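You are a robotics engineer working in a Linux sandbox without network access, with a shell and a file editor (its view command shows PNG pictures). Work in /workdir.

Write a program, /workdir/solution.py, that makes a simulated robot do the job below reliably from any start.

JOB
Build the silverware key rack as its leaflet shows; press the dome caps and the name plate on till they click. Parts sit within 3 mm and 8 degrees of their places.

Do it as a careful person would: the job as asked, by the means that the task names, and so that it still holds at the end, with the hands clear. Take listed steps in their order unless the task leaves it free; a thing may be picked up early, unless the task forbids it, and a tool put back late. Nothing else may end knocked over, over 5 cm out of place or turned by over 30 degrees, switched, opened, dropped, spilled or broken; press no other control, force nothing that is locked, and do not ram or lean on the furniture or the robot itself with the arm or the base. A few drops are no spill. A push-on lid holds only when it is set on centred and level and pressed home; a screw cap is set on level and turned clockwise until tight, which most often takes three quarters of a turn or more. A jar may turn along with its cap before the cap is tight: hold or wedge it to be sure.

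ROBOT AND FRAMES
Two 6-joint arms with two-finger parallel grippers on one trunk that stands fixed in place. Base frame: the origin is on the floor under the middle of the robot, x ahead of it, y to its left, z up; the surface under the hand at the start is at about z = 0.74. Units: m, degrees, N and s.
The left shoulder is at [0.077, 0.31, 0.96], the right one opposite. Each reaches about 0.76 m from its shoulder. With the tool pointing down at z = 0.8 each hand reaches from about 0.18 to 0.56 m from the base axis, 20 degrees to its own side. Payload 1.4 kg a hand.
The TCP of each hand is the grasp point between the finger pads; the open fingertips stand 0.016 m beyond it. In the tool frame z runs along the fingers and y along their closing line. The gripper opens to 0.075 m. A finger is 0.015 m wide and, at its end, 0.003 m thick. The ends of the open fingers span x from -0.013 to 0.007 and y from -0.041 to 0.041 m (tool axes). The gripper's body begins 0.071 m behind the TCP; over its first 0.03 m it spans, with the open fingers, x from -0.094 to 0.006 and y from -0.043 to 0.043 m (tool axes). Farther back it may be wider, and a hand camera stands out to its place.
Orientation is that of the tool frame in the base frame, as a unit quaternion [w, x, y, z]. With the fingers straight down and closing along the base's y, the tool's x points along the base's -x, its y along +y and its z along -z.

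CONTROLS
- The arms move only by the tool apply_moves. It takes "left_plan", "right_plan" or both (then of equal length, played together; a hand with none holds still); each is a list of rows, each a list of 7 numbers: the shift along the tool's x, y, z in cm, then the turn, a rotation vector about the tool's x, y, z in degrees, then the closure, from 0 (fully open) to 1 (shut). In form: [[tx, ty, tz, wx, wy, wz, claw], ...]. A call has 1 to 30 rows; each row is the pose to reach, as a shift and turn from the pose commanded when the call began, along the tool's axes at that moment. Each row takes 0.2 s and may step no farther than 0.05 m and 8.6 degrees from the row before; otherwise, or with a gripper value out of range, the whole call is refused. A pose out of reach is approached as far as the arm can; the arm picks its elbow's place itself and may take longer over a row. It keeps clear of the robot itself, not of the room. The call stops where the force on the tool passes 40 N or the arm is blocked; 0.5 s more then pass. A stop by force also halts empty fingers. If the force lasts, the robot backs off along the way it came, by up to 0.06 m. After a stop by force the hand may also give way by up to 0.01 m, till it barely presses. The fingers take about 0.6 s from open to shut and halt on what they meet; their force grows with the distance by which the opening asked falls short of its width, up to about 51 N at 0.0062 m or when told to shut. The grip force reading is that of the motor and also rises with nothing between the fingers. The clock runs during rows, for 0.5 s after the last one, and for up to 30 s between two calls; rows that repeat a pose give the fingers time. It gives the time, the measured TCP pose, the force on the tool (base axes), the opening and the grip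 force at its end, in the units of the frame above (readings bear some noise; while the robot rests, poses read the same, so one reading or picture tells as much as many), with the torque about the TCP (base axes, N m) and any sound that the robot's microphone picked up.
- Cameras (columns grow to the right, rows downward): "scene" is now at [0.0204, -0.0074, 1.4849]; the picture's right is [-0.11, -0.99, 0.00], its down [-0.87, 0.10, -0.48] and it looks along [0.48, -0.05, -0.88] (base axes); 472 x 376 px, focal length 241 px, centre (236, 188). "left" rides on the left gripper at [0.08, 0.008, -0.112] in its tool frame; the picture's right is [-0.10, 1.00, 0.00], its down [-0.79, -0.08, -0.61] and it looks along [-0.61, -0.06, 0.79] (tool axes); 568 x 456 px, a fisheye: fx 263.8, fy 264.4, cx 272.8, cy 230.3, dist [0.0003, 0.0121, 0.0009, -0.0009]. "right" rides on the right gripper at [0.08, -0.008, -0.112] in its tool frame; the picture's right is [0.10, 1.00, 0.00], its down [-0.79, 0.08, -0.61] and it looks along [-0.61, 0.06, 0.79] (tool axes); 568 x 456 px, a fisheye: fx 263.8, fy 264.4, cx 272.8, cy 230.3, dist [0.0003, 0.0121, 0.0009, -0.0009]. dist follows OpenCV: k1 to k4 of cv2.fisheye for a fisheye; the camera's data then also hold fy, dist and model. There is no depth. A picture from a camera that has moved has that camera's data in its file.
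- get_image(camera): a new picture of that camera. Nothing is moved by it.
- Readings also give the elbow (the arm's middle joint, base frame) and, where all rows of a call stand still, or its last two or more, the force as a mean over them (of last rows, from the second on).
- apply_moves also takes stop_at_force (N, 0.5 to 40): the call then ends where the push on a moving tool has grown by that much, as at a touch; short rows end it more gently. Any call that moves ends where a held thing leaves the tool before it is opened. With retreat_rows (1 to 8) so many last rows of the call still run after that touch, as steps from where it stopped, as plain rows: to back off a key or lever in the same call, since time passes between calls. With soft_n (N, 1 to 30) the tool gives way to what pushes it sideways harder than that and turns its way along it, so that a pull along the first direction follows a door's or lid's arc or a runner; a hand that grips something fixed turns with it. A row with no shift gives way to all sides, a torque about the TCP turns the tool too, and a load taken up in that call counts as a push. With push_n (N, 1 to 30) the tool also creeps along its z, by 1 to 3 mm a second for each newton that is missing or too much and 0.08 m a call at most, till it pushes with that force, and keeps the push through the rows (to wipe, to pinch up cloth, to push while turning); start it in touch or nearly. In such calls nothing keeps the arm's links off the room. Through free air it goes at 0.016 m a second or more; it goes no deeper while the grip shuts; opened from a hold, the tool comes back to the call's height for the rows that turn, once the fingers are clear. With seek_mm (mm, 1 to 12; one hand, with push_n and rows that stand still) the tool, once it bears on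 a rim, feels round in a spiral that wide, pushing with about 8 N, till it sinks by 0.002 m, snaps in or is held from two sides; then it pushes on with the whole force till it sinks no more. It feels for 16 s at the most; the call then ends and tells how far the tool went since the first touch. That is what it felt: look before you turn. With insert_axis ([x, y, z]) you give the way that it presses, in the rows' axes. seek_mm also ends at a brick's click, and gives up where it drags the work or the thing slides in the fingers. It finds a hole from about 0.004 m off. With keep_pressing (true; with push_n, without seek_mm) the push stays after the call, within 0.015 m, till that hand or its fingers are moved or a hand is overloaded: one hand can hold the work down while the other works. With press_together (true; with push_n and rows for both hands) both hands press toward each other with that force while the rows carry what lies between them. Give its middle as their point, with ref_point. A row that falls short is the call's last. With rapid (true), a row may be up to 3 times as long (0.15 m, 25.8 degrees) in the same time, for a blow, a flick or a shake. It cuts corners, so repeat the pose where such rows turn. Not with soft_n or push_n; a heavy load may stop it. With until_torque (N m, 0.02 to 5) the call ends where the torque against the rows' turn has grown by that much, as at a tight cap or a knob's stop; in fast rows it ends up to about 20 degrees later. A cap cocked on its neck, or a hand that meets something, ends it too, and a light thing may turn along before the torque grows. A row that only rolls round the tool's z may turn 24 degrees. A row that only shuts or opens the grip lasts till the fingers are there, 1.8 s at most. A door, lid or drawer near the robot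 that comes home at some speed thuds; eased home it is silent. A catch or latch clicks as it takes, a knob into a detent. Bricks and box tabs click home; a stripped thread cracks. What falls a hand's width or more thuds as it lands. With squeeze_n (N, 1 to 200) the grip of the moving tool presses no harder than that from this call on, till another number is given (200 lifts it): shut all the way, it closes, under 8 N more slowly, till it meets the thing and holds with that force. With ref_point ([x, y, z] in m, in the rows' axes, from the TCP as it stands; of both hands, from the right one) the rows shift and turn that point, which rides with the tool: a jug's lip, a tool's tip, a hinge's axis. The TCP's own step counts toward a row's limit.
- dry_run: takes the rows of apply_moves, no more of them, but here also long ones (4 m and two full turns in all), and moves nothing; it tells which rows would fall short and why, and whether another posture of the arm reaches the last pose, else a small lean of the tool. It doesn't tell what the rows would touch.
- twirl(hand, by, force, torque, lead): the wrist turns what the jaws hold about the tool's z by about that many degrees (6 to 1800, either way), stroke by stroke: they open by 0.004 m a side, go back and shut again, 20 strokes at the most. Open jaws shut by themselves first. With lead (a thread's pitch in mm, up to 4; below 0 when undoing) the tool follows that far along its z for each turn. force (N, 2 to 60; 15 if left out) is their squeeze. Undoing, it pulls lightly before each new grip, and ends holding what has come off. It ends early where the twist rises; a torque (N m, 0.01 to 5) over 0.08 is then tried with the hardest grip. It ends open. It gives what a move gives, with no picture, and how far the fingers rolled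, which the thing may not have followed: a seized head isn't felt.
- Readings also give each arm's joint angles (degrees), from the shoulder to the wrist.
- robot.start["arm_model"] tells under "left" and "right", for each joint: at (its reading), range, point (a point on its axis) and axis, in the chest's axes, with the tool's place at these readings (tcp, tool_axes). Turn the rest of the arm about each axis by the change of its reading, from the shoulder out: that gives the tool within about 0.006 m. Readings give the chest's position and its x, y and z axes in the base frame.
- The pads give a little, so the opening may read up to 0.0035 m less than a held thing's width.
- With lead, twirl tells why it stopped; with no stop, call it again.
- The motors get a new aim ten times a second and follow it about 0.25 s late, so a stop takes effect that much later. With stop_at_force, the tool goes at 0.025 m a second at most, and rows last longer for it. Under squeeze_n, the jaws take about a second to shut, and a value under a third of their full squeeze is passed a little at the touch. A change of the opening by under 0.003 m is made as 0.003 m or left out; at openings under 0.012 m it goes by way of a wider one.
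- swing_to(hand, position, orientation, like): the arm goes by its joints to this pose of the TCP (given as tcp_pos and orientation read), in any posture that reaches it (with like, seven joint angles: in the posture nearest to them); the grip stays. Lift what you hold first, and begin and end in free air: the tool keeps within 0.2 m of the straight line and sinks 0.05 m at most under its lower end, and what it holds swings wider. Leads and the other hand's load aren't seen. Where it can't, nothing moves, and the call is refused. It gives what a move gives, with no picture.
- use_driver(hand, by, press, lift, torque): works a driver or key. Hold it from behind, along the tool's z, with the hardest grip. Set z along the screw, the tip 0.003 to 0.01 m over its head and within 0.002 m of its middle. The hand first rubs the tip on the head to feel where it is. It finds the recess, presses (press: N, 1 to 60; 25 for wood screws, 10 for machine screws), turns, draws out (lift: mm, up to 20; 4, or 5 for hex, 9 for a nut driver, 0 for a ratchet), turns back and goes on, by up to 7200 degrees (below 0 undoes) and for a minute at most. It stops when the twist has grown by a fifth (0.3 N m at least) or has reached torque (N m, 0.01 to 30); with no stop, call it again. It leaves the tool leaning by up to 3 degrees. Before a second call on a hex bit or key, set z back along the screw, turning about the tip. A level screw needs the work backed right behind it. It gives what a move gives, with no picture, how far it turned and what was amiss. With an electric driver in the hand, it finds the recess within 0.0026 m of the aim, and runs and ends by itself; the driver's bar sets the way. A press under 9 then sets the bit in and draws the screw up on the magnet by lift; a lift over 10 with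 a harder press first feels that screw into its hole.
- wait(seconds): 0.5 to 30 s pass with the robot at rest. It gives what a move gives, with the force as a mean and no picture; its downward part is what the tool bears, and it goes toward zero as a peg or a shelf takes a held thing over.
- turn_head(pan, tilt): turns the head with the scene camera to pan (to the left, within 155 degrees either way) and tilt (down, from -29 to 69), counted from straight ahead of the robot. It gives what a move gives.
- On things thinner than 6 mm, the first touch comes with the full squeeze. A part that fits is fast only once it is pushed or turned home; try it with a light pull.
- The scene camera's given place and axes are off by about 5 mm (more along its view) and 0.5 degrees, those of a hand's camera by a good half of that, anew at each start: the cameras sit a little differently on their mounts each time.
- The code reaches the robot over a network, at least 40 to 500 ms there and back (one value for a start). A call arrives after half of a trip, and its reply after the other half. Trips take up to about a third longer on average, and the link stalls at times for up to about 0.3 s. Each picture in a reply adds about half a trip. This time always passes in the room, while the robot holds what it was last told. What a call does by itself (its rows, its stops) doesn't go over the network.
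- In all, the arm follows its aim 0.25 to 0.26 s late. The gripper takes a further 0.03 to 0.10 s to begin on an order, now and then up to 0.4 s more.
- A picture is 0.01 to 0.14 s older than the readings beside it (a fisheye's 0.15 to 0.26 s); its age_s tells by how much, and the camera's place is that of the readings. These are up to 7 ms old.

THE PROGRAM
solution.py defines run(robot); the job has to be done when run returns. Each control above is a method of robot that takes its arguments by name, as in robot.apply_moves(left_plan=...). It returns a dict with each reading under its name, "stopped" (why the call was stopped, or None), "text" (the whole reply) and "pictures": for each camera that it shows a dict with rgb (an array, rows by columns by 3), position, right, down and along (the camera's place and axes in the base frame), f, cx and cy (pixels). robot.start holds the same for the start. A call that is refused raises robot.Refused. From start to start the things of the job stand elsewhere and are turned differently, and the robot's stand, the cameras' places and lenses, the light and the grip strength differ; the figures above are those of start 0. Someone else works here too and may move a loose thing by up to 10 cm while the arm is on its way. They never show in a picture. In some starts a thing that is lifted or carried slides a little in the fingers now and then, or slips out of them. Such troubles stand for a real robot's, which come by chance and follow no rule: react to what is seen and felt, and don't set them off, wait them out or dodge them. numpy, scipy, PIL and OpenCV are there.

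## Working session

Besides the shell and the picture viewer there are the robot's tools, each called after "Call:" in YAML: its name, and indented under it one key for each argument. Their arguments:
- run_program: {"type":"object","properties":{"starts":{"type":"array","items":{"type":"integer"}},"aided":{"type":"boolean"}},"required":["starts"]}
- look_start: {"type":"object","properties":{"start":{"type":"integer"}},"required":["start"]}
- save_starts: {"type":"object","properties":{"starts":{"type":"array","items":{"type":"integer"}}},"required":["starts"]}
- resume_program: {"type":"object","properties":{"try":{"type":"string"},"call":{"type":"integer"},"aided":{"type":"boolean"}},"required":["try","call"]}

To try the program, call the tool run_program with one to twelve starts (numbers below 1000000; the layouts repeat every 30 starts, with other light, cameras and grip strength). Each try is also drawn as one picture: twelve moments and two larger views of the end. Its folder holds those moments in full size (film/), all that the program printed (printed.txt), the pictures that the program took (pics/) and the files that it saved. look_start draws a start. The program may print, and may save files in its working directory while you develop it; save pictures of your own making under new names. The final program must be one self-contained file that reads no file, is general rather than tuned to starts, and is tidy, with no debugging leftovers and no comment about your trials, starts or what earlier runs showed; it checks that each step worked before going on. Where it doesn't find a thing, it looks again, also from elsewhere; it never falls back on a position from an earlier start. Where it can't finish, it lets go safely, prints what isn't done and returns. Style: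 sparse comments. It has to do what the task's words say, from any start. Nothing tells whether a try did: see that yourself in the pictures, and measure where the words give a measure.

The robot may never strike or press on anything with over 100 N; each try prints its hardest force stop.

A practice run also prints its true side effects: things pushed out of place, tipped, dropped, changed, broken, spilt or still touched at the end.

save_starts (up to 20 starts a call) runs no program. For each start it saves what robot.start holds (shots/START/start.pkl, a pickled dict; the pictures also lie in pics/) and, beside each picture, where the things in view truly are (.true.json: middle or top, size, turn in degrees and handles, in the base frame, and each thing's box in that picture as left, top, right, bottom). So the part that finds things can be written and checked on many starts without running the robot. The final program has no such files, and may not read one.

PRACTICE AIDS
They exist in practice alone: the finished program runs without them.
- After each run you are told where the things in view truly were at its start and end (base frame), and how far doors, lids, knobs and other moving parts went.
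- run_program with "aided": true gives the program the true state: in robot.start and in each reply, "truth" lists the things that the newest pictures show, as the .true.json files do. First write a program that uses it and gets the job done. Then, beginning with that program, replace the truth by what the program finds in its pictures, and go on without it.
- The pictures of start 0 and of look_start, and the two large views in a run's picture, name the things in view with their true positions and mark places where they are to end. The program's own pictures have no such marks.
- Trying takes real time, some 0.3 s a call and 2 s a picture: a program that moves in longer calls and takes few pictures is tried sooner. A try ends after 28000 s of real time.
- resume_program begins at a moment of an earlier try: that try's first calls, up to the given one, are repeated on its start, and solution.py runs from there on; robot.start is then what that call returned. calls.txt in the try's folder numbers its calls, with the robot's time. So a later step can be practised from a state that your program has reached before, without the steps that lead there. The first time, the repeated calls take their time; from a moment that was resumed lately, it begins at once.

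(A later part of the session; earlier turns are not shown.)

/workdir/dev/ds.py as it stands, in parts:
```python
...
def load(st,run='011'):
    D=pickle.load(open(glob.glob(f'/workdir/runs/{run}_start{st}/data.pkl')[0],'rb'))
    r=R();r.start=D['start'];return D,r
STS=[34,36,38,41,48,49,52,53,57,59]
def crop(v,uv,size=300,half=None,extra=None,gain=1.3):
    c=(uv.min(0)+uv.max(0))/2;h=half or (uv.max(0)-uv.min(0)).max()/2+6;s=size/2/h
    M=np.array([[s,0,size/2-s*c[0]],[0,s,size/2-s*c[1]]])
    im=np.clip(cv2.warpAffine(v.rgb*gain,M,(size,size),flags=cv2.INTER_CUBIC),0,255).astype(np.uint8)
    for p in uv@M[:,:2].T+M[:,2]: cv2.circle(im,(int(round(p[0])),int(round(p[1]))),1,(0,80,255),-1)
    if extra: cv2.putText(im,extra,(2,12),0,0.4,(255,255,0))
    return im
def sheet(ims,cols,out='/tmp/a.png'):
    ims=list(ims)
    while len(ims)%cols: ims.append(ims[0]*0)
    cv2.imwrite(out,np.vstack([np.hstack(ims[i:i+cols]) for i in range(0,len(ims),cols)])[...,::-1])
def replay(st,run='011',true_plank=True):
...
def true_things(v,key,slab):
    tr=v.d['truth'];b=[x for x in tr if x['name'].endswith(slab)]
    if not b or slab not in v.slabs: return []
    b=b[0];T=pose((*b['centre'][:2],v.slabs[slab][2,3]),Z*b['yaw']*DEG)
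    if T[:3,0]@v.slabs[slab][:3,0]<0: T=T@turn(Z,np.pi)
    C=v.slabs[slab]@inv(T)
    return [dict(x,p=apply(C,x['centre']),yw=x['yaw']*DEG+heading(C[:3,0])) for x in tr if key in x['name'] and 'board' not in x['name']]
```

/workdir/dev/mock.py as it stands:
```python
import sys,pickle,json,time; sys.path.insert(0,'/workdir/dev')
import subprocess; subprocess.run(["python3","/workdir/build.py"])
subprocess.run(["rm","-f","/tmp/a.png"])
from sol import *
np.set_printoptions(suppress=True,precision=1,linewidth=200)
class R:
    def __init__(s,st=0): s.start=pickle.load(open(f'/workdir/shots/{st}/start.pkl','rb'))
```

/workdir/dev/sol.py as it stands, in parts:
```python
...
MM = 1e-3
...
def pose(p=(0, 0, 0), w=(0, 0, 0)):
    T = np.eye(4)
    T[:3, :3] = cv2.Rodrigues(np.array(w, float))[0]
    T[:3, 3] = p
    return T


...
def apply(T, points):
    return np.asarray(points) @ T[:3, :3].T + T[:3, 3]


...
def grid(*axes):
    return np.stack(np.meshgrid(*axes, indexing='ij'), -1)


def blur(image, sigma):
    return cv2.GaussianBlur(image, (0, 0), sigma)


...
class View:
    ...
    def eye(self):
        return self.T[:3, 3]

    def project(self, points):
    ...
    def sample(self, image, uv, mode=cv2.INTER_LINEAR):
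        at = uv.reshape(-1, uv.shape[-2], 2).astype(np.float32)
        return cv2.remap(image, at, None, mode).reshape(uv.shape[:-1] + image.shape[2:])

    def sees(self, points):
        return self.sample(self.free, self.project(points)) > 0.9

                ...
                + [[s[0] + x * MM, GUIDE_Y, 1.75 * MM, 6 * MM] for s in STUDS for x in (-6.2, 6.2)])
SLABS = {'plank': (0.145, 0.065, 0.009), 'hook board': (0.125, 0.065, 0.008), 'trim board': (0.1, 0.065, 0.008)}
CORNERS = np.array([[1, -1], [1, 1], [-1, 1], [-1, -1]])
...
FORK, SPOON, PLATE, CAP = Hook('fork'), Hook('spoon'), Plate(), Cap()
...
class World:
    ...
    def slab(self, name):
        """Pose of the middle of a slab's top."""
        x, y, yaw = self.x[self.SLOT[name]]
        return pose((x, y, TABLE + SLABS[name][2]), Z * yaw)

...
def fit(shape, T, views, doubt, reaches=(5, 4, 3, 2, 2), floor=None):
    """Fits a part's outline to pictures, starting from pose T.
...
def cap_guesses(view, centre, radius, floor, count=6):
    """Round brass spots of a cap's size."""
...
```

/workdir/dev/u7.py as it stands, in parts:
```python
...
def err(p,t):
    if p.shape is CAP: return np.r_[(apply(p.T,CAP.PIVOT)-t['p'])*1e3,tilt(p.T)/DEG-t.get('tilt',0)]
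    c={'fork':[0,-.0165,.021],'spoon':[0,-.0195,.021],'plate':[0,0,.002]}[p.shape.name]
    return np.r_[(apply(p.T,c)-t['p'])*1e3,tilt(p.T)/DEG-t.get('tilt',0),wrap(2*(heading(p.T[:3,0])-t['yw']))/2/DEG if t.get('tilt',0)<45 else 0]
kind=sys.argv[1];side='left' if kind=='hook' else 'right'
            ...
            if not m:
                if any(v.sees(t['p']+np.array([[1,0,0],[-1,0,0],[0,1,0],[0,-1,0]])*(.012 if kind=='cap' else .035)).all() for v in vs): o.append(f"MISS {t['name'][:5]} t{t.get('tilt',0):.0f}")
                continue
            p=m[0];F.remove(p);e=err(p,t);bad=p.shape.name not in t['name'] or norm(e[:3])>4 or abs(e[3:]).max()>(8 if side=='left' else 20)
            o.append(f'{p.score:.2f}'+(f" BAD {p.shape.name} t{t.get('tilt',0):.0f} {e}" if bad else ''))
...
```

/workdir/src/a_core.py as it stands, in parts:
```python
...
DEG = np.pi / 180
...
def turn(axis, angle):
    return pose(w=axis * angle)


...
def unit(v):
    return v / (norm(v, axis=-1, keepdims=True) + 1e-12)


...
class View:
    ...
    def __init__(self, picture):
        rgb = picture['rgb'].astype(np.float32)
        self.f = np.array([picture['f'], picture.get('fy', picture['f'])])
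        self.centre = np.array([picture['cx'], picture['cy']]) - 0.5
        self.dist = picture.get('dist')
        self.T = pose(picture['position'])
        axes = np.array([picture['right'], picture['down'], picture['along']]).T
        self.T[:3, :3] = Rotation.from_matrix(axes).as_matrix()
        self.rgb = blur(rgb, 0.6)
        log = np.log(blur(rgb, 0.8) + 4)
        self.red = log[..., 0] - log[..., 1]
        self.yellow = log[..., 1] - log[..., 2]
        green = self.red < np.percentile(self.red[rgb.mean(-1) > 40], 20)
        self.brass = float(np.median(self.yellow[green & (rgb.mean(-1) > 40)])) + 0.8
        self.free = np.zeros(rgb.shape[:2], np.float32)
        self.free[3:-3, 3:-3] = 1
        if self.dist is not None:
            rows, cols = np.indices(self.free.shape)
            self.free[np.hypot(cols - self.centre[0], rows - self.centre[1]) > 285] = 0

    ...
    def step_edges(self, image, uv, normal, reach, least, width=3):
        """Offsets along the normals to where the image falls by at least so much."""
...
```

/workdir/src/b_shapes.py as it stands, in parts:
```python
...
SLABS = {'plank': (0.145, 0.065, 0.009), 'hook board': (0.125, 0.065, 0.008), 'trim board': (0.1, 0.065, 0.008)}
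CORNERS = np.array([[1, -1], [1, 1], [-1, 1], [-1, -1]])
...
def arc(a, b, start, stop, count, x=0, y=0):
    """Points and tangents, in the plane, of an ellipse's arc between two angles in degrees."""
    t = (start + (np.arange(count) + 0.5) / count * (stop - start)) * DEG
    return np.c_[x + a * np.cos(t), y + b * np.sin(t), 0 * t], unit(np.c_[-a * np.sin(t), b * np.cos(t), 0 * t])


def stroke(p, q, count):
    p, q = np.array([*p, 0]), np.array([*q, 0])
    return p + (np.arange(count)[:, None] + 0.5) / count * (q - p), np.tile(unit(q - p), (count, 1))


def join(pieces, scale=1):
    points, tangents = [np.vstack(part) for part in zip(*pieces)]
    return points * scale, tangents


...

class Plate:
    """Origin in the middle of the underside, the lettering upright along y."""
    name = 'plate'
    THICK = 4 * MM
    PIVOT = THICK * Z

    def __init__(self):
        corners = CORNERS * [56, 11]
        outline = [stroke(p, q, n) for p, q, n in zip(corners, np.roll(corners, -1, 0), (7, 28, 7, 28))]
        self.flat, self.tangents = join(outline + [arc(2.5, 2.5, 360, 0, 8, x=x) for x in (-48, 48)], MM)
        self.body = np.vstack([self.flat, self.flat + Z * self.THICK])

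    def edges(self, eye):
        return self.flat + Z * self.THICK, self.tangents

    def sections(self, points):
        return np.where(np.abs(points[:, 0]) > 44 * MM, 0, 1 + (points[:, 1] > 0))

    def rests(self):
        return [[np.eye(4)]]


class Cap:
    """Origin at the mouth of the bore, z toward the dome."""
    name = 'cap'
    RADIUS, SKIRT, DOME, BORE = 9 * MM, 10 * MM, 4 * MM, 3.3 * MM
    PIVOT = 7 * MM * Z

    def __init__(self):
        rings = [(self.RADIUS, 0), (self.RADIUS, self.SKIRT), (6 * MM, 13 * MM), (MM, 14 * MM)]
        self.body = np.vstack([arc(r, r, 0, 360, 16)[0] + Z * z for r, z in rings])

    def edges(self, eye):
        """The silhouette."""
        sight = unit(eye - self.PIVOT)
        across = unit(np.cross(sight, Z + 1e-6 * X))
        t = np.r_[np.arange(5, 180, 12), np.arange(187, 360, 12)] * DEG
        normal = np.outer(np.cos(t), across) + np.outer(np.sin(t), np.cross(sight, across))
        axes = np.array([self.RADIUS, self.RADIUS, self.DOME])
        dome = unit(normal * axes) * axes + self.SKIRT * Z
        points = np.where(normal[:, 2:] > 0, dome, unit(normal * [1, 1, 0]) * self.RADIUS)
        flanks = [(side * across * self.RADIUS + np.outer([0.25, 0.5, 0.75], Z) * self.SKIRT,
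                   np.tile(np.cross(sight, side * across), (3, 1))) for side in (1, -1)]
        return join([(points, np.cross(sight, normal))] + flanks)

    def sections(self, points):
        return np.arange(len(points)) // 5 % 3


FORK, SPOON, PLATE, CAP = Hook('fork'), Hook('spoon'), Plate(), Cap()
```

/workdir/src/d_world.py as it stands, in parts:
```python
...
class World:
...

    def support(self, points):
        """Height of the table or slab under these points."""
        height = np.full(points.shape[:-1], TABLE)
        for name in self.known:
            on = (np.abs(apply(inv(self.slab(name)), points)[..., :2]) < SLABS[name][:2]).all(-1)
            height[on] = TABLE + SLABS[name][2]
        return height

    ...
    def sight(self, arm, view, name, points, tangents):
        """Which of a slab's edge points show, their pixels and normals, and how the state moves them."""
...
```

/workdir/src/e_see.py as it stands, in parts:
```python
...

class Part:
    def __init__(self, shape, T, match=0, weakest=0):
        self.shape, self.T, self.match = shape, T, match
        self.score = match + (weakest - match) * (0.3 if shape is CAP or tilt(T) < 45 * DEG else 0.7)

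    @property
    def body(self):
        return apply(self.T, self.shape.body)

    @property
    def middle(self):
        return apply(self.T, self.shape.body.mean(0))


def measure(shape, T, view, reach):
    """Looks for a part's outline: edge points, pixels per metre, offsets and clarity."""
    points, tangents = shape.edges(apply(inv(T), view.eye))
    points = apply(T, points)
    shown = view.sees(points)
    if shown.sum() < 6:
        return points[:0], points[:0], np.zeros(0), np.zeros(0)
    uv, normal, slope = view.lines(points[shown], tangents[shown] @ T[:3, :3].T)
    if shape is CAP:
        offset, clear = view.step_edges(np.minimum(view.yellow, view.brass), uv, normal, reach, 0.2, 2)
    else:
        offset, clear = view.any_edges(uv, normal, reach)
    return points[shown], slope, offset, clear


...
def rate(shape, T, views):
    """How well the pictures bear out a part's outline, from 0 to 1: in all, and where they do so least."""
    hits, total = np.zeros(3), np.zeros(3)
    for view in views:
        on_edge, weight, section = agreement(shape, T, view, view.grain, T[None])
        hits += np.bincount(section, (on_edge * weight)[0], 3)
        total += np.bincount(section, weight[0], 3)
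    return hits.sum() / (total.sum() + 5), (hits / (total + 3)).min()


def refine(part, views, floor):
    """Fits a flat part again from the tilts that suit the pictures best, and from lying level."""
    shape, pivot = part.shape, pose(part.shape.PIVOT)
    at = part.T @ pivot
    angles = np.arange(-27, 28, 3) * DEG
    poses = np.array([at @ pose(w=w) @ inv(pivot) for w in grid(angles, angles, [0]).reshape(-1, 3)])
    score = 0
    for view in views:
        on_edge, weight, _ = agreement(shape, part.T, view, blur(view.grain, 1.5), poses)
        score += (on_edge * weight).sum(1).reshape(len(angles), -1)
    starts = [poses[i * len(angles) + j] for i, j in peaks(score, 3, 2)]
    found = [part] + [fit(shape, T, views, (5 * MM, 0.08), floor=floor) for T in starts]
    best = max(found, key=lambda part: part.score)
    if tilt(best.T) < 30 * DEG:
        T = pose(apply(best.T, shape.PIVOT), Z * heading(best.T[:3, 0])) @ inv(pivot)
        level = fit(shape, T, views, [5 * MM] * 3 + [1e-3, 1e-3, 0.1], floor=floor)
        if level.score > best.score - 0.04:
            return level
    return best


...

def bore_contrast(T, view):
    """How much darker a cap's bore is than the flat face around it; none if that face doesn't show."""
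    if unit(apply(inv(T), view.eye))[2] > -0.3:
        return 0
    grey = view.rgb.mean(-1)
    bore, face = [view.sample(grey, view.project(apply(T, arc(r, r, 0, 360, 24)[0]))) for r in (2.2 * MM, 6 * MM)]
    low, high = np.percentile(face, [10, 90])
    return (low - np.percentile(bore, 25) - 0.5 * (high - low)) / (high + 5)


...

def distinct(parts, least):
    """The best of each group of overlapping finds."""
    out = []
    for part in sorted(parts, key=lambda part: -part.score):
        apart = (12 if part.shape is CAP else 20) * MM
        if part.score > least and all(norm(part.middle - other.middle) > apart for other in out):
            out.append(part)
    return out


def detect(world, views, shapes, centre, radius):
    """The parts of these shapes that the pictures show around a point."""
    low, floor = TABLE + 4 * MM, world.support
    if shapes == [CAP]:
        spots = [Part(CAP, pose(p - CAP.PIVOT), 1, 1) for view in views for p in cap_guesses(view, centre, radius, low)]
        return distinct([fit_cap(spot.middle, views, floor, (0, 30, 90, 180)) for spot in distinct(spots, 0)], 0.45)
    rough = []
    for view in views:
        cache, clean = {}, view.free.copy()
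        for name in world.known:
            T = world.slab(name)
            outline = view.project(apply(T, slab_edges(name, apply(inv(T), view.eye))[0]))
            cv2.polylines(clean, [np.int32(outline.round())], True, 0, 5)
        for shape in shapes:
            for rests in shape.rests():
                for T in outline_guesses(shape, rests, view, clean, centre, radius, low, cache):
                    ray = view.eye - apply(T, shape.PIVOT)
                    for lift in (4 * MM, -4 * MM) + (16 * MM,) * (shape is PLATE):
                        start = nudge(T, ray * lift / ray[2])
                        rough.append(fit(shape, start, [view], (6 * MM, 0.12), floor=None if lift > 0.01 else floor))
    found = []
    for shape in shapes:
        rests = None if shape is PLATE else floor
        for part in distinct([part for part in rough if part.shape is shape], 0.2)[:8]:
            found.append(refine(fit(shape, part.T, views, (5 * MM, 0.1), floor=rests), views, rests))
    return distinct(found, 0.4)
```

View /tmp/a.png

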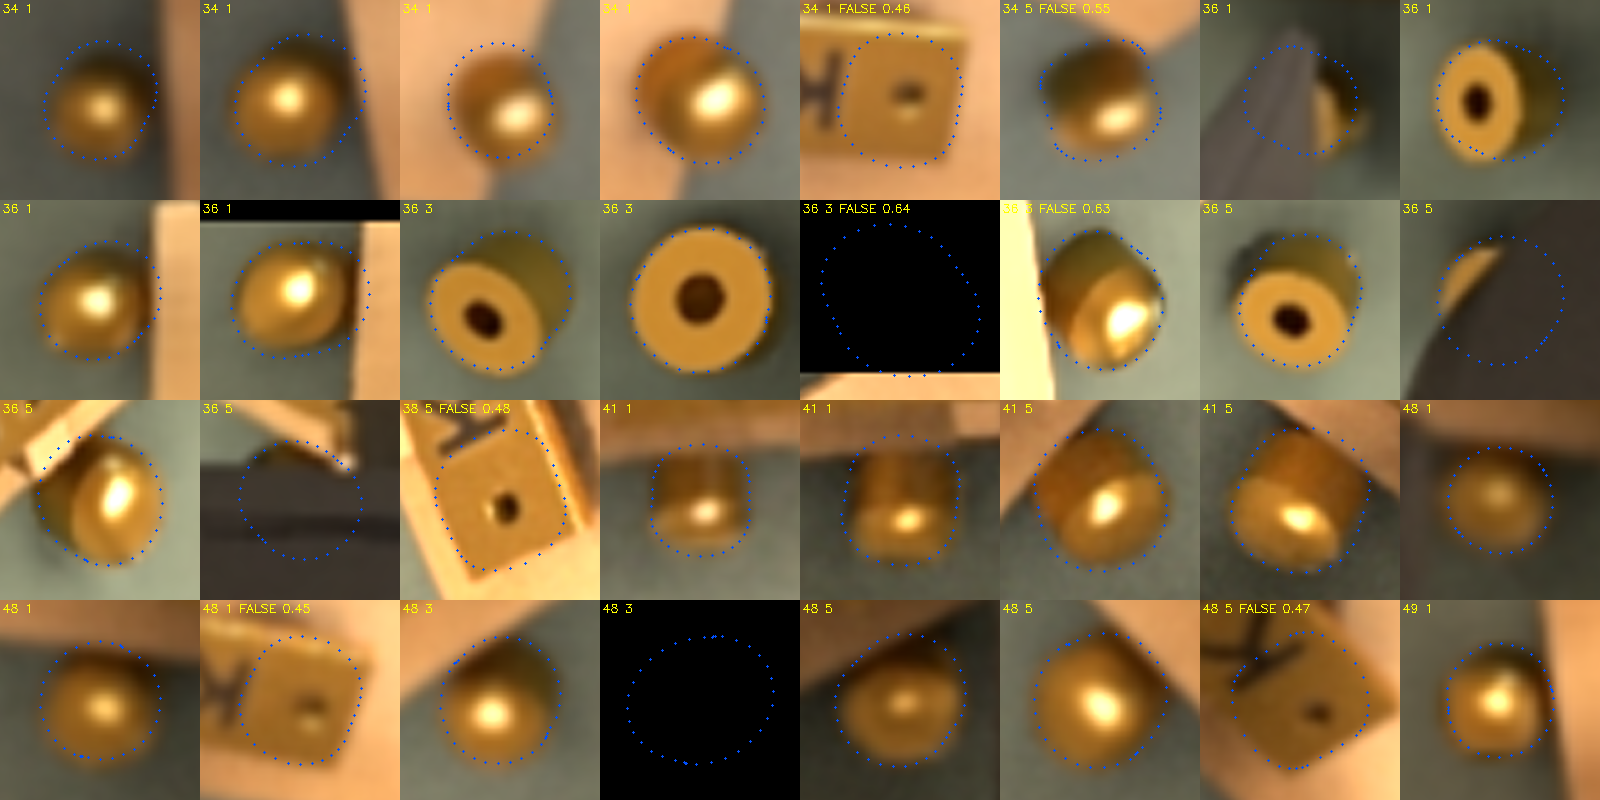

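```bash
cd /workdir/dev; cat > u9.py <<'E'
from ds import *
import pickle,copy
ims=[];keep=[]
for st in STS:
    V=[]
    for w,v in replay(st):
        if v.arm.side!='right' or v.d['tag']=='plank': continue
        t=true_things(v,'plate','trim board')
        if not t: continue
        T=pose(t[0]['p']-[0,0,.002],Z*t[0]['yw'])
        if v.sees(apply(T,PLATE.body)).mean()<.98: continue
        p=fit(PLATE,T,[v],[.003,.003,.002,1e-3,1e-3,.05])
        g=grid(np.arange(14,-14,-.25)*MM,np.arange(-60,60,.25)*MM,[.004])[:,:,0][...,[1,0,2]]
        V.append((norm(v.eye-T[:3,3]),v.sample(v.rgb,v.project(apply(p.T,g)),cv2.INTER_CUBIC),p.score))
    V.sort(key=lambda x:x[0]);ims+=[np.clip(x[1],0,255).astype(np.uint8) for x in (V[0],V[len(V)//2],V[-1])];print(st,[round(x[2],2) for x in V])
    keep+=[x[1] for x in V]
sheet(ims,3);pickle.dump(keep,open('/tmp/plates.pkl','wb'))
E
python3 u9.py | sed 's/np.float64//g'
```

```text
34 [(0.76), (0.76), (0.53)]
36 [(0.74), (0.72), (0.58), (0.32)]
38 [(0.67), (0.63), (0.51)]
41 [(0.8), (0.69), (0.73), (0.65)]
48 [(0.75), (0.66), (0.58)]
49 [(0.79), (0.69), (0.74)]
52 [(0.85), (0.75), (0.69), (0.54)]
53 [(0.74), (0.79), (0.67), (0.57)]
57 [(0.7), (0.8), (0.57)]
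59 [(0.67), (0.45), (0.54)]
```

View /tmp/a.png

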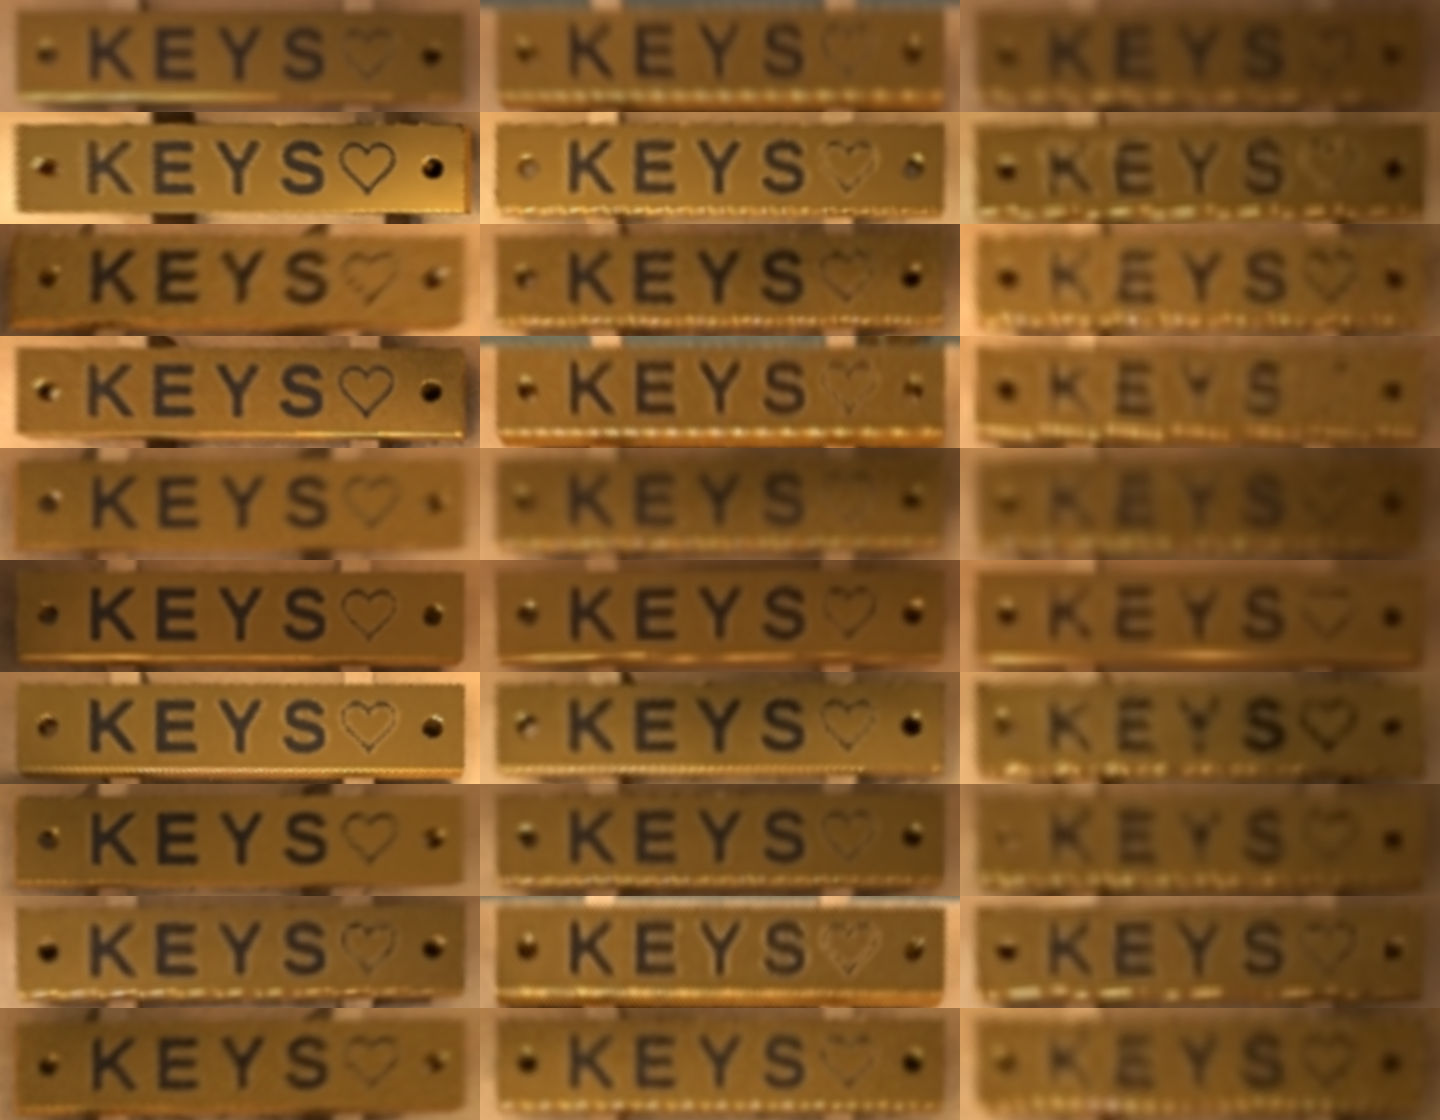

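```bash
cd /workdir/dev; cat > u10.py <<'E'
from ds import *
K=pickle.load(open('/tmp/plates.pkl','rb'))
G=[np.log(k[...,0]+10) for k in K]
sharp=[np.abs(cv2.Laplacian(blur(g,2),-1))[20:90,70:340].mean() for g in G]
idx=np.argsort(sharp)[::-1][:16];ref=G[idx[0]];acc=[];Ms=[]
mask=np.zeros(ref.shape,np.uint8);mask[20:92,70:410]=1
for i in idx:
    M=np.eye(2,3,dtype=np.float32);_,M=cv2.findTransformECC(ref,G[i],M,cv2.MOTION_AFFINE,(3,100,1e-5),mask,5);Ms.append(M)
mean=np.vstack([np.mean(Ms,0),[0,0,1]])
for i,M in zip(idx,Ms):
    M=(np.vstack([M,[0,0,1]])@inv(mean))[:2]
    acc.append(cv2.warpAffine(K[i],M,(480,112),flags=cv2.INTER_CUBIC|cv2.WARP_INVERSE_MAP))
A=np.mean(acc,0);s=3.3
im=cv2.resize(np.clip(A*1.5,0,255).astype(np.uint8),None,fx=s,fy=s,interpolation=cv2.INTER_CUBIC)
def px(x,y): return int(round(((x+60)*4+.5)*s-.5)),int(round(((14-y)*4+.5)*s-.5))
for x in range(-60,61,2):
    for y in range(-14,15,2): cv2.circle(im,px(x,y),2 if x%10==0 and y%10==0 else 0,(0,255,255),-1)
cv2.imwrite('/tmp/a.png',im[...,::-1])
r=A[...,0];xs=np.arange(480)/4-60;ys=14-np.arange(112)/4
def ed(p,c):
    d=np.gradient(p);return [round(c[i]+(c[1]-c[0])*.5*(abs(d[i-1])-abs(d[i+1]))/(abs(d[i-1])-2*abs(d[i])+abs(d[i+1])),2).item() for i in range(2,len(p)-2) if abs(d[i])>2.5 and abs(d[i])>=abs(d[i-1]) and abs(d[i])>abs(d[i+1])]
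for y in (5,3,0,-3,-5): print('y',y,ed(r[int((14-y)*4)],xs))
for x in (-48,-36,-15,0,16,48): print('x',x,ed(r[:,int((x+60)*4)],ys))
E
python3 u10.py
```

```text
y 5 [-55.84, -37.65, -35.25, -31.07, -28.23, -21.13, -18.44, -11.49, -4.76, -2.1, 1.69, 4.41, 11.37, 13.88, 17.93, 20.41, 25.53, 30.65, 33.15, 38.42, 55.94]
y 3 [-55.96, -50.05, -47.69, -37.58, -35.25, -33.07, -30.36, -21.13, -18.63, -3.57, -1.24, 0.82, 3.2, 11.16, 13.69, 20.6, 24.96, 26.21, 38.9, 48.32, 50.57, 55.99]
y 0 [-56.07, -50.63, -46.33, -37.56, -34.72, -32.97, -30.52, -21.11, -18.59, -11.91, -1.69, 1.27, 12.75, 20.64, 26.13, 27.64, 36.2, 37.86, 45.83, 50.4, 56.08]
y -3 [-56.0, -37.55, -35.19, -31.16, -28.08, -21.19, -18.6, -11.4, -1.39, 0.98, 10.77, 13.34, 18.36, 20.89, 29.13, 30.91, 34.9, 55.92]
y -5 [-56.1, -37.59, -35.2, -29.67, -26.79, -21.15, -11.21, -1.32, 0.92, 11.82, 19.75, 31.12, 32.85, 55.93]
x -48 [11.16, 3.89, 2.27, -1.92, -9.63, -11.45]
x -36 [11.24, 7.0, -5.78, -9.49, -11.16]
x -15 [7.11, 4.63, 1.98, -0.5, -3.32, -5.77, -9.5, -11.31]
x 0 [11.37, 2.84, -5.8, -9.62, -11.56, -13.36]
x 16 [11.47, 7.27, 4.84, 2.12, -0.52, -3.47, -5.88, -9.52, -11.89, -13.32]
x 48 [11.44, 3.96, 2.49, -1.94, -9.46, -13.35]
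```

View /tmp/a.png

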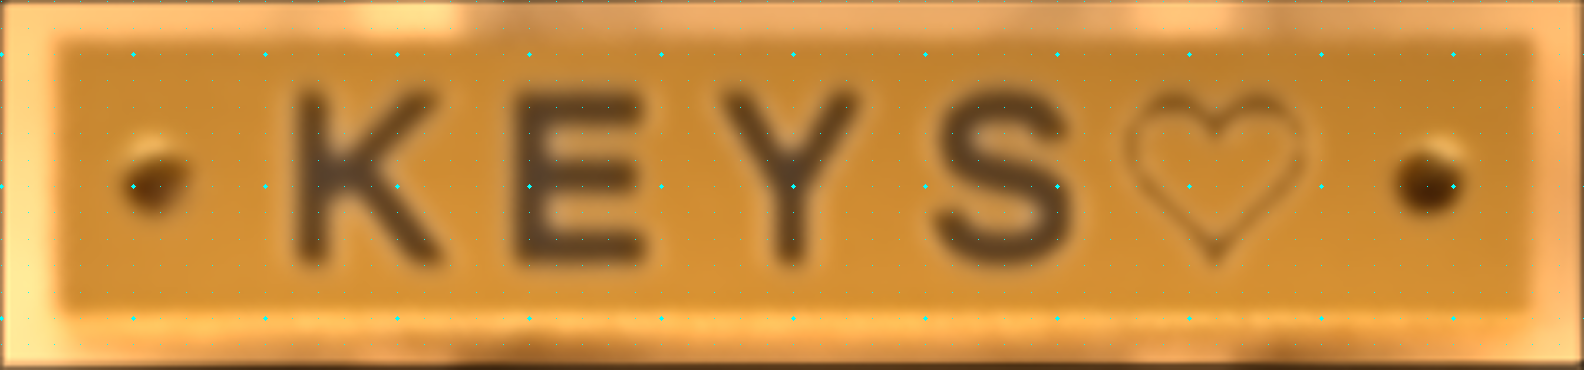

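```bash
cd /workdir; python3 - <<'E'
s=open('src/b_shapes.py').read()
a=s.index("class Plate:");b=s.index("class Cap:")
s=s[:a]+'''class Plate:
    """Origin in the middle of the underside, the lettering upright along y."""
    name = 'plate'
    THICK = 4 * MM
    PIVOT = THICK * Z
    LETTERS = [[(-36.4, -6), (-36.4, -1.5)], [(-36.4, 2), (-36.4, 6)], [(-32, 2), (-28.6, 5.3)],
               [(-31.6, -0.9), (-28.2, -5.7)], [(-19.9, -4), (-19.9, 4)],
               *[[(-18, y), (-12, y)] for y in (-5.2, 0, 5.2)],
               [(-3.9, 5.3), (-1.9, 1.4)], [(3.5, 5.3), (1.5, 1.4)], [(-0.2, -6), (-0.2, -1.5)],
               [(19, 4.5), (16, 5.4), (13.2, 4.6), (12.3, 2.2), (14, 0.6), (18, -0.4), (19.8, -2.4),
                (19, -4.6), (16, -5.4), (12.8, -4.6)]]

    def __init__(self):
        corners = CORNERS * [56, 11]
        sides = zip(corners, np.roll(corners, -1, 0), (7, 24, 7, 24))
        self.rim, self.tangents = join([stroke(*side) for side in sides], MM)
        self.body = np.vstack([self.rim, self.rim + self.PIVOT])
        ink, along = join([stroke(p, q, int(norm(np.subtract(p, q)) / 2.5) + 1)
                           for line in self.LETTERS for p, q in zip(line, line[1:])])
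        self.marks = join([(ink + side * np.cross(along, Z) + 4 * Z, along) for side in (1.2, -1.2)]
                          + [(p + 4 * Z, t) for p, t in (arc(2.4, 2.4, 360, 0, 6, x=x) for x in (-48, 48))], MM)

    def edges(self, eye):
        far = ((eye - self.rim) * np.cross(self.tangents, Z)).sum(1) < 0
        return join([(self.rim + np.outer(far, self.PIVOT), self.tangents), self.marks])

    def sections(self, points):
        return np.where(np.arange(len(points)) < len(self.rim), 0, 1 + (points[:, 0] > -8 * MM))

    def rests(self):
        return [[np.eye(4)]]


'''+s[b:]
s=s.replace('''        """The silhouette."""''','''        """The silhouette and, where it shows, the mouth of the bore."""''')
s=s.replace("""        return join([(points, np.cross(sight, normal))] + flanks)
""","""        bore = [arc(self.BORE, self.BORE, 0, 360, 12)] * bool(sight[2] < -0.25)
        return join([(points, np.cross(sight, normal))] + flanks + bore)
""")
s=s.replace("        return np.arange(len(points)) // 5 % 3","        return np.where(norm(points, axis=1) < 4 * MM, 3, np.arange(len(points)) // 5 % 3)")
s=s.replace("9 * MM, 10 * MM, 4 * MM, 3.3 * MM","9 * MM, 10 * MM, 4 * MM, 3.2 * MM")
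open('src/b_shapes.py','w').write(s)

s=open('src/d_world.py').read()
s=s.replace('''    def support(self, points):
        """Height of the table or slab under these points."""''','''    def support(self, points, margin=-2 * MM):
        """Height of the table or slab under these points."""''')
s=s.replace("[..., :2]) < SLABS[name][:2]).all(-1)","[..., :2]) - margin < SLABS[name][:2]).all(-1)")
open('src/d_world.py','w').write(s)

s=open('src/e_see.py').read()
s=s.replace("""        offset, clear = view.step_edges(np.minimum(view.yellow, view.brass), uv, normal, reach, 0.2, 2)
""","""        offset, clear = view.step_edges(np.minimum(view.yellow, view.brass + 0.2), uv, normal, reach, 0.2, 2)
        bore = shape.sections(apply(inv(T), points[shown])) == 3
        if bore.any():
            offset[bore], clear[bore] = view.step_edges(-view.light, uv[bore], normal[bore], reach, 0.3, 2)
""")
s=s.replace("np.bincount(section, (on_edge * weight)[0], 3)","np.bincount(section % 3, (on_edge * weight)[0], 3)").replace("np.bincount(section, weight[0], 3)","np.bincount(section % 3, weight[0], 3)")
a=s.index('def bore_contrast(');b=s.index('def distinct(')
s=s[:a]+'''def bore_contrast(poses, view):
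    """How much darker a cap's bore is than the even face around it, for several poses."""
    rings = np.vstack([arc(r * MM, r * MM, 0, 360, 12)[0] for r in (1.6, 5.5, 7)])
    uv = view.project(rings @ poses[:, :3, :3].transpose(0, 2, 1) + poses[:, None, :3, 3])
    light = view.sample(view.light, uv)
    low, high = np.percentile(light[:, 12:], [15, 85], axis=1)
    shows = (unit(poses[:, :3, 3] - view.eye) * poses[:, :3, 2]).sum(1) > 0.25
    shows &= view.sample(view.free, uv).min(1) > 0.5
    return np.where(shows, np.clip(low - light[:, :12].mean(1) - 0.7 * (high - low) - 0.15, -0.3, 0.5), 0)


def fit_cap(middle, views, floor):
    """Fits a cap near a point: upright, on its side, or as its bore shows it to lie."""
    def lying(yaw, angle):
        return pose(middle, Z * yaw * DEG) @ turn(X, angle * DEG) @ pose(-CAP.PIVOT)

    found = [fit(CAP, lying(0, 0), views, (8 * MM, 0.01), (6, 4, 3, 2), floor)]
    middle = apply(found[0].T, CAP.PIVOT)
    starts = [lying(yaw, angle) for angle in (30, 90) for yaw in range(0, 360, 45)]
    poses = np.array([lying(yaw, angle) for angle in range(60, 181, 10) for yaw in range(0, 360, 12)])
    for view in views:
        starts.append(poses[bore_contrast(poses, view).argmax()])
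    found += [fit(CAP, T, views, (4 * MM, 0.15), (4, 3, 2, 2), floor) for T in starts]
    bores = np.mean([bore_contrast(np.array([part.T for part in found]), view) for view in views], 0)
    ranks = [part.match + bore - 0.05 * (part is not found[0]) for part, bore in zip(found, bores)]
    return found[np.argmax(ranks)]


'''+s[b:]
s=s.replace("fit_cap(spot.middle, views, floor, (0, 30, 90, 180))","fit_cap(spot.middle, views, floor)")
s=s.replace("""        for shape in shapes:
            for rests""","""        if shapes == [PLATE]:
            clean *= cv2.dilate(np.uint8(view.yellow > view.brass), np.ones((9, 9)))
        for shape in shapes:
            for rests""")
s=s.replace("""                        rough.append(""","""                        if shape is PLATE:
                            rough.append(fit(shape, start @ turn(Z, np.pi), [view], LEVEL))
                        rough.append(""")
s=s.replace("fit(shape, start, [view], (6 * MM, 0.12), floor=None if lift > 0.01 else floor))","fit(shape, start, [view], LEVEL) if shape is PLATE else fit(shape, start, [view], (6 * MM, 0.12), floor=floor))")
s=s.replace("[5 * MM] * 3 + [1e-3, 1e-3, 0.1]","LEVEL").replace("class Part:","LEVEL = [5 * MM] * 3 + [1e-3, 1e-3, 0.1]\n\n\nclass Part:")
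open('src/e_see.py','w').write(s)
s=open('src/a_core.py').read()
s=s.replace("        self.red = log","        self.light = log[..., 0].copy()\n        self.red = log")
open('src/a_core.py','w').write(s)
E
cd dev; sed -i "s/wrap(2\*(heading(p.T\[:3,0\])-t\['yw'\]))\/2\/DEG/wrap(heading(p.T[:3,0])-t['yw'])\/DEG/" u7.py;  python3 u7.py plate 2 2>&1 | cut -c1-200 | grep -E "BAD|MISS|FALSE";  python3 u7.py cap 2 2>&1 | cut -c1-200| grep -E "BAD|MISS|FALSE|rror"
```

```text
41 3 0.72 FALSE plate 0.44 (1.0s)
49 3 MISS name  t0 (0.5s)
52 3 0.70 BAD plate t0 [-2.6 -1.4  4.2  3.5 -1.6] (0.8s)
53 5 MISS name  t0 (0.6s)
57 3 MISS name  t0 (0.6s)
57 5 0.74 FALSE plate 0.47 FALSE plate 0.42 FALSE plate 0.41 (1.0s)
59 1 MISS name  t0 (0.6s)
34 1 0.55 0.63 0.66 MISS dome  t180 FALSE cap 0.46 (0.9s)
36 1 MISS dome  t146 0.53 BAD cap t0 [-0.4  1.6  3.8 34.6] 0.68 0.55 (0.9s)
36 3 0.79 0.64 BAD cap t0 [ 3.4  2.1  3.1 25.9] 0.59 0.70 (0.7s)
36 5 0.62 0.74 0.56 0.48 BAD cap t0 [ 0.1 -0.3  2.6 23.4] (0.8s)
38 1 0.62 BAD cap t180 [   1.1    2.9   -0.1 -180. ] 0.74 0.60 0.57 (0.9s)
38 3 0.71 BAD cap t180 [   1.1    0.3    1.6 -179.9] 0.67 MISS dome  t0 0.78 (0.9s)
38 5 0.64 0.66 MISS dome  t0 0.72 (0.8s)
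41 1 MISS dome  t180 0.49 BAD cap t28 [  2.1  -0.8  -4.2 -27.9] 0.68 0.72 (0.8s)
41 3 0.75 0.46 BAD cap t28 [  3.1   0.1  -3.2 -27.9] 0.76 (1.0s)
48 1 0.69 0.57 0.66 0.52 BAD cap t0 [-3.3  0.3  3.6 30.1] (1.1s)
48 5 0.83 0.61 BAD cap t30 [  1.4   2.3  -3.6 -29.9] 0.68 0.65 BAD cap t0 [-1.8 -0.1  2.8 28.8] (0.9s)
49 1 0.60 0.76 0.77 0.50 BAD cap t0 [-1.1  1.1  3.3 30.7] (0.9s)
49 5 MISS dome  t0 0.82 0.81 0.58 (0.8s)
52 1 0.78 0.70 0.67 MISS dome  t180 (0.7s)
52 3 0.69 0.51 0.71 0.61 BAD cap t180 [   2.4   -2.1   -0.1 -179.9] (0.8s)
52 5 0.82 0.72 0.71 0.61 BAD cap t180 [   1.2   -4.8    0.1 -180. ] (0.8s)
53 3 0.59 0.85 0.62 0.63 BAD cap t32 [  0.5   0.4  -2.9 -31.9] (0.8s)
57 1 0.71 MISS dome  t180 0.56 0.67 (0.8s)
57 3 0.78 0.52 BAD cap t180 [  -1.7    5.3    0.1 -180. ] 0.65 0.76 (0.7s)
57 5 MISS dome  t180 0.59 (0.9s)
59 3 0.82 0.65 0.60 FALSE cap 0.45 (0.8s)
```

View /tmp/a.png

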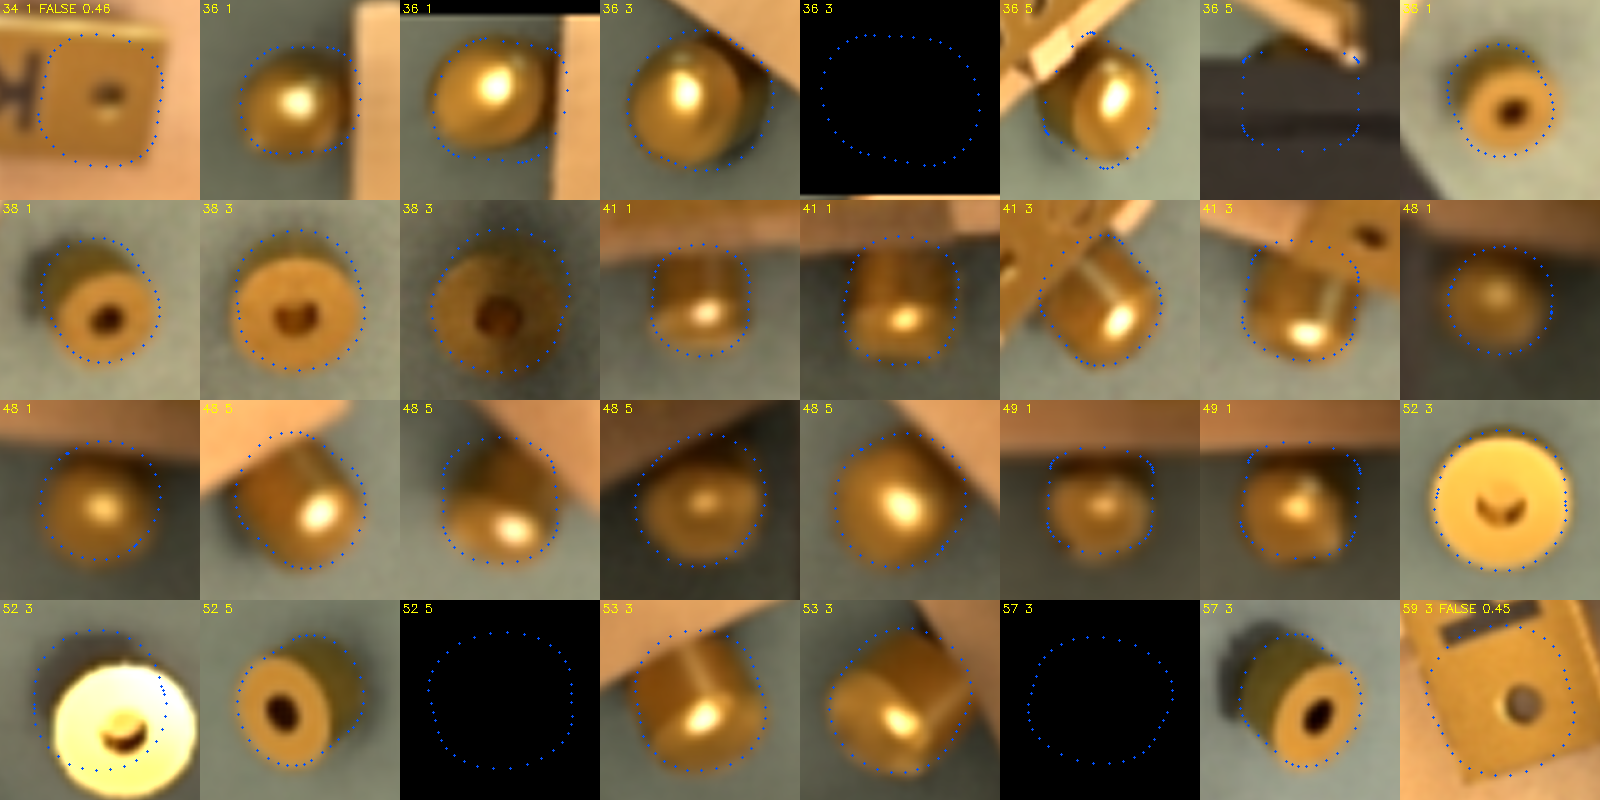

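```bash
cd /workdir; python3 - <<'E'
s=open('src/b_shapes.py').read()
s=s.replace("arc(self.BORE, self.BORE, 0, 360, 12)","arc(self.BORE, self.BORE, 360, 0, 12)")
open('src/b_shapes.py','w').write(s)
s=open('src/e_see.py').read()
s=s.replace("for r in (1.6, 5.5, 7)])","for r in (2.2, 5.5, 7)])")
s=s.replace("low - light[:, :12].mean(1) - 0.7 * (high - low) - 0.15, -0.3, 0.5), 0)","low - np.percentile(light[:, :12], 35, axis=1) - 0.5 * (high - low) - 0.1, -0.3, 0.5), 0)")
open('src/e_see.py','w').write(s)
E
cd dev; python3 - <<'E'
s=open('u7.py').read()
s=s.replace("""o.append(f"MISS {t['name'][:5]} t{t.get('tilt',0):.0f}")""","""o.append(f"MISS {t['name'][:5]} t{t.get('tilt',0):.0f}"); [ims.append(crop(v,v.project(t['p'][None]),200,half=25 if kind=='cap' else 70,extra=f'{st} {i} MISS')) for v in vs]""")
s=s.replace("bad=p.shape.name not in t['name'] or norm(e[:3])>4 or abs(e[3:]).max()>(8 if side=='left' else 20)","bad=p.shape.name not in t['name'] or norm(e[:3])>(4 if kind!='cap' else 5) or abs(e[3:]).max()>(8 if kind!='cap' else 36)")
open('u7.py','w').write(s)
E
python3 u7.py cap 2 2>&1 | cut -c1-200| grep -E "BAD|MISS|FALSE|rror"
```

```text
34 1 0.55 0.63 0.66 MISS dome  t180 FALSE cap 0.46 (0.9s)
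36 1 MISS dome  t146 0.53 0.68 0.55 (0.9s)
36 3 0.79 0.64 BAD cap t0 [ 3.4  2.1  3.1 25.9] 0.59 0.70 (0.7s)
38 1 0.62 BAD cap t180 [   1.1    2.9   -0.1 -180. ] 0.74 0.60 0.57 (0.9s)
38 3 0.71 BAD cap t180 [   1.1    0.3    1.6 -179.9] 0.67 MISS dome  t0 0.78 (0.8s)
38 5 0.61 0.66 MISS dome  t0 0.72 (0.8s)
41 1 MISS dome  t180 0.49 0.68 0.72 (0.8s)
49 5 MISS dome  t0 0.82 0.81 0.58 (0.8s)
52 1 0.78 0.70 0.67 MISS dome  t180 (0.7s)
52 3 0.69 0.51 0.71 0.61 BAD cap t180 [   2.4   -2.1   -0.1 -179.9] (0.8s)
52 5 0.82 0.72 0.71 0.61 BAD cap t180 [   1.2   -4.8    0.1 -180. ] (0.8s)
57 1 0.72 MISS dome  t180 0.56 0.67 (0.8s)
57 3 0.78 0.52 BAD cap t180 [  -1.7    5.3    0.1 -180. ] 0.65 0.76 (0.7s)
57 5 MISS dome  t180 0.59 (0.9s)
```

View /tmp/a.png

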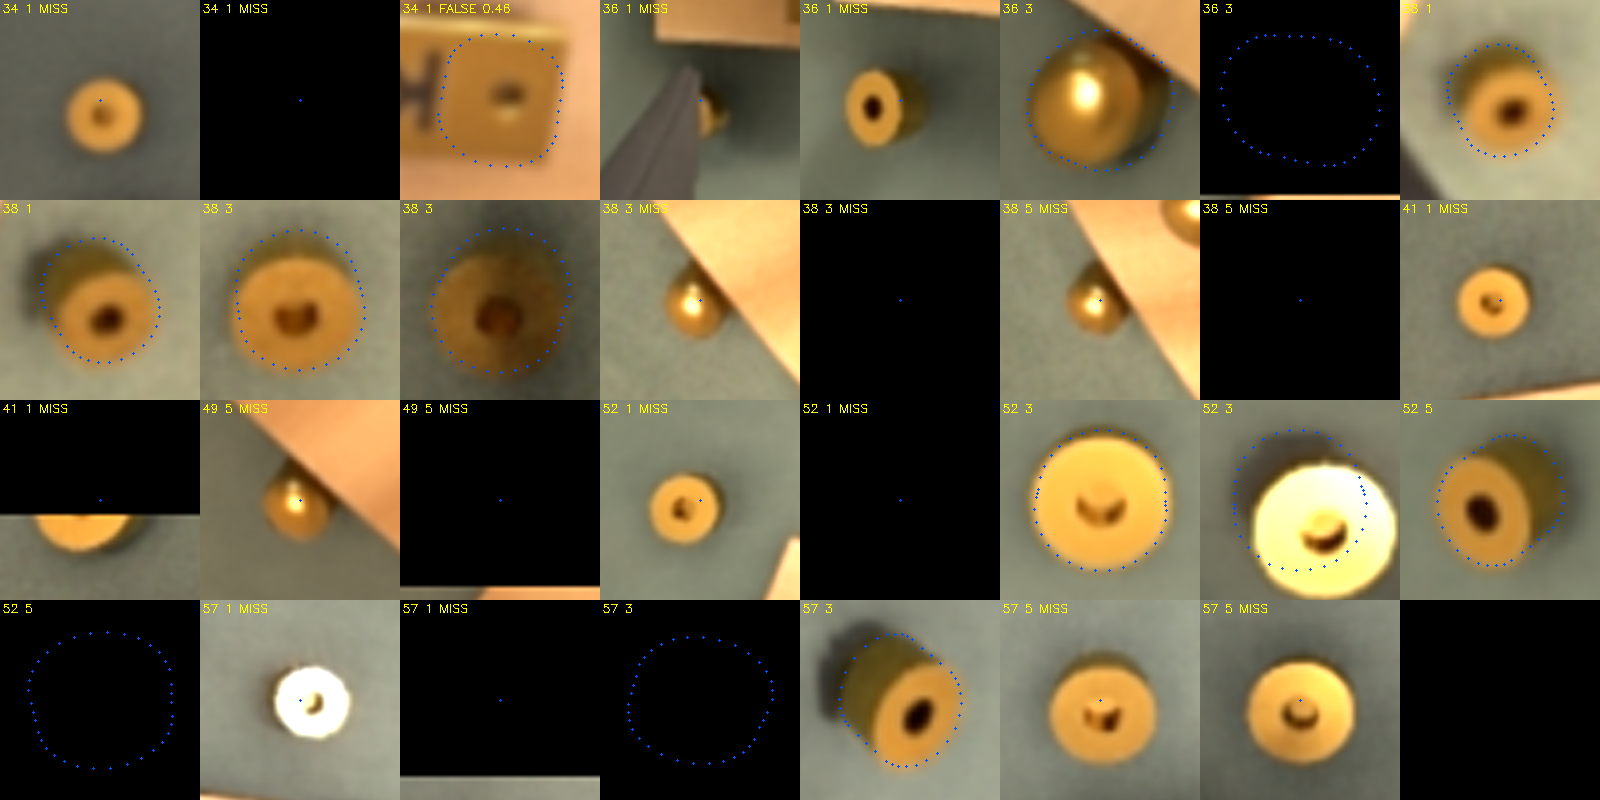

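```bash
cd /workdir/dev; cat > u11.py <<'E'
from ds import *
import sol
for st,g in ((57,(4,5)),(52,(4,5))):
    V=[]
    for w,v in replay(st):
        if v.arm.side!='right': continue
        V.append(v)
        if len(V)==6: break
    vs=[V[k] for k in g]
    t=[t for t in true_things(vs[0],'cap','trim board') if t['tilt']>100][0];print(t['p']*1e3,[ (p*1e3) for p in cap_guesses(vs[0],w.slab('trim board')[:3,3],.2,.744)])
    T=pose(t['p'],X*np.pi)@pose(-CAP.PIVOT)
    p=fit(CAP,T,vs,(4*MM,.15),(4,3,2,2),w.support);print(p.match,p.score,p.T[:3,2],p.middle*1e3,[bore_contrast(p.T[None],v) for v in vs])
    p=fit_cap(t['p'],vs,w.support);print(p.match,p.score,p.T[:3,2],p.middle*1e3)
E
python3 u11.py
```

```text
[ 523.3 -426.4  747. ] [array([ 442.9, -403.3,  751. ]), array([ 558.9, -311.3,  751. ])]
0.0 0.0 [ 0. -0. -1.] [ 523.3 -426.4  744.8] [array([0.]), array([0.])]
0.0 0.0 [0. 0. 1.] [ 523.3 -426.4  749.2]
[ 429.4 -254.1  747. ] [array([453.6, -98.4, 751. ]), array([514.6, -39.4, 751. ]), array([ 434.6, -182.4,  751. ]), array([ 429.6, -253.4,  751. ]), array([ 532.6, -182.4,  751. ])]
0.7111798199100604 0.6559521607065095 [-0. -0. -1.] [ 430.1 -256.1  744.7] [array([0.5]), array([0.])]
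0.652530938947451 0.6125910728685552 [0. 0. 1.] [ 430.6 -259.   749.3]
```

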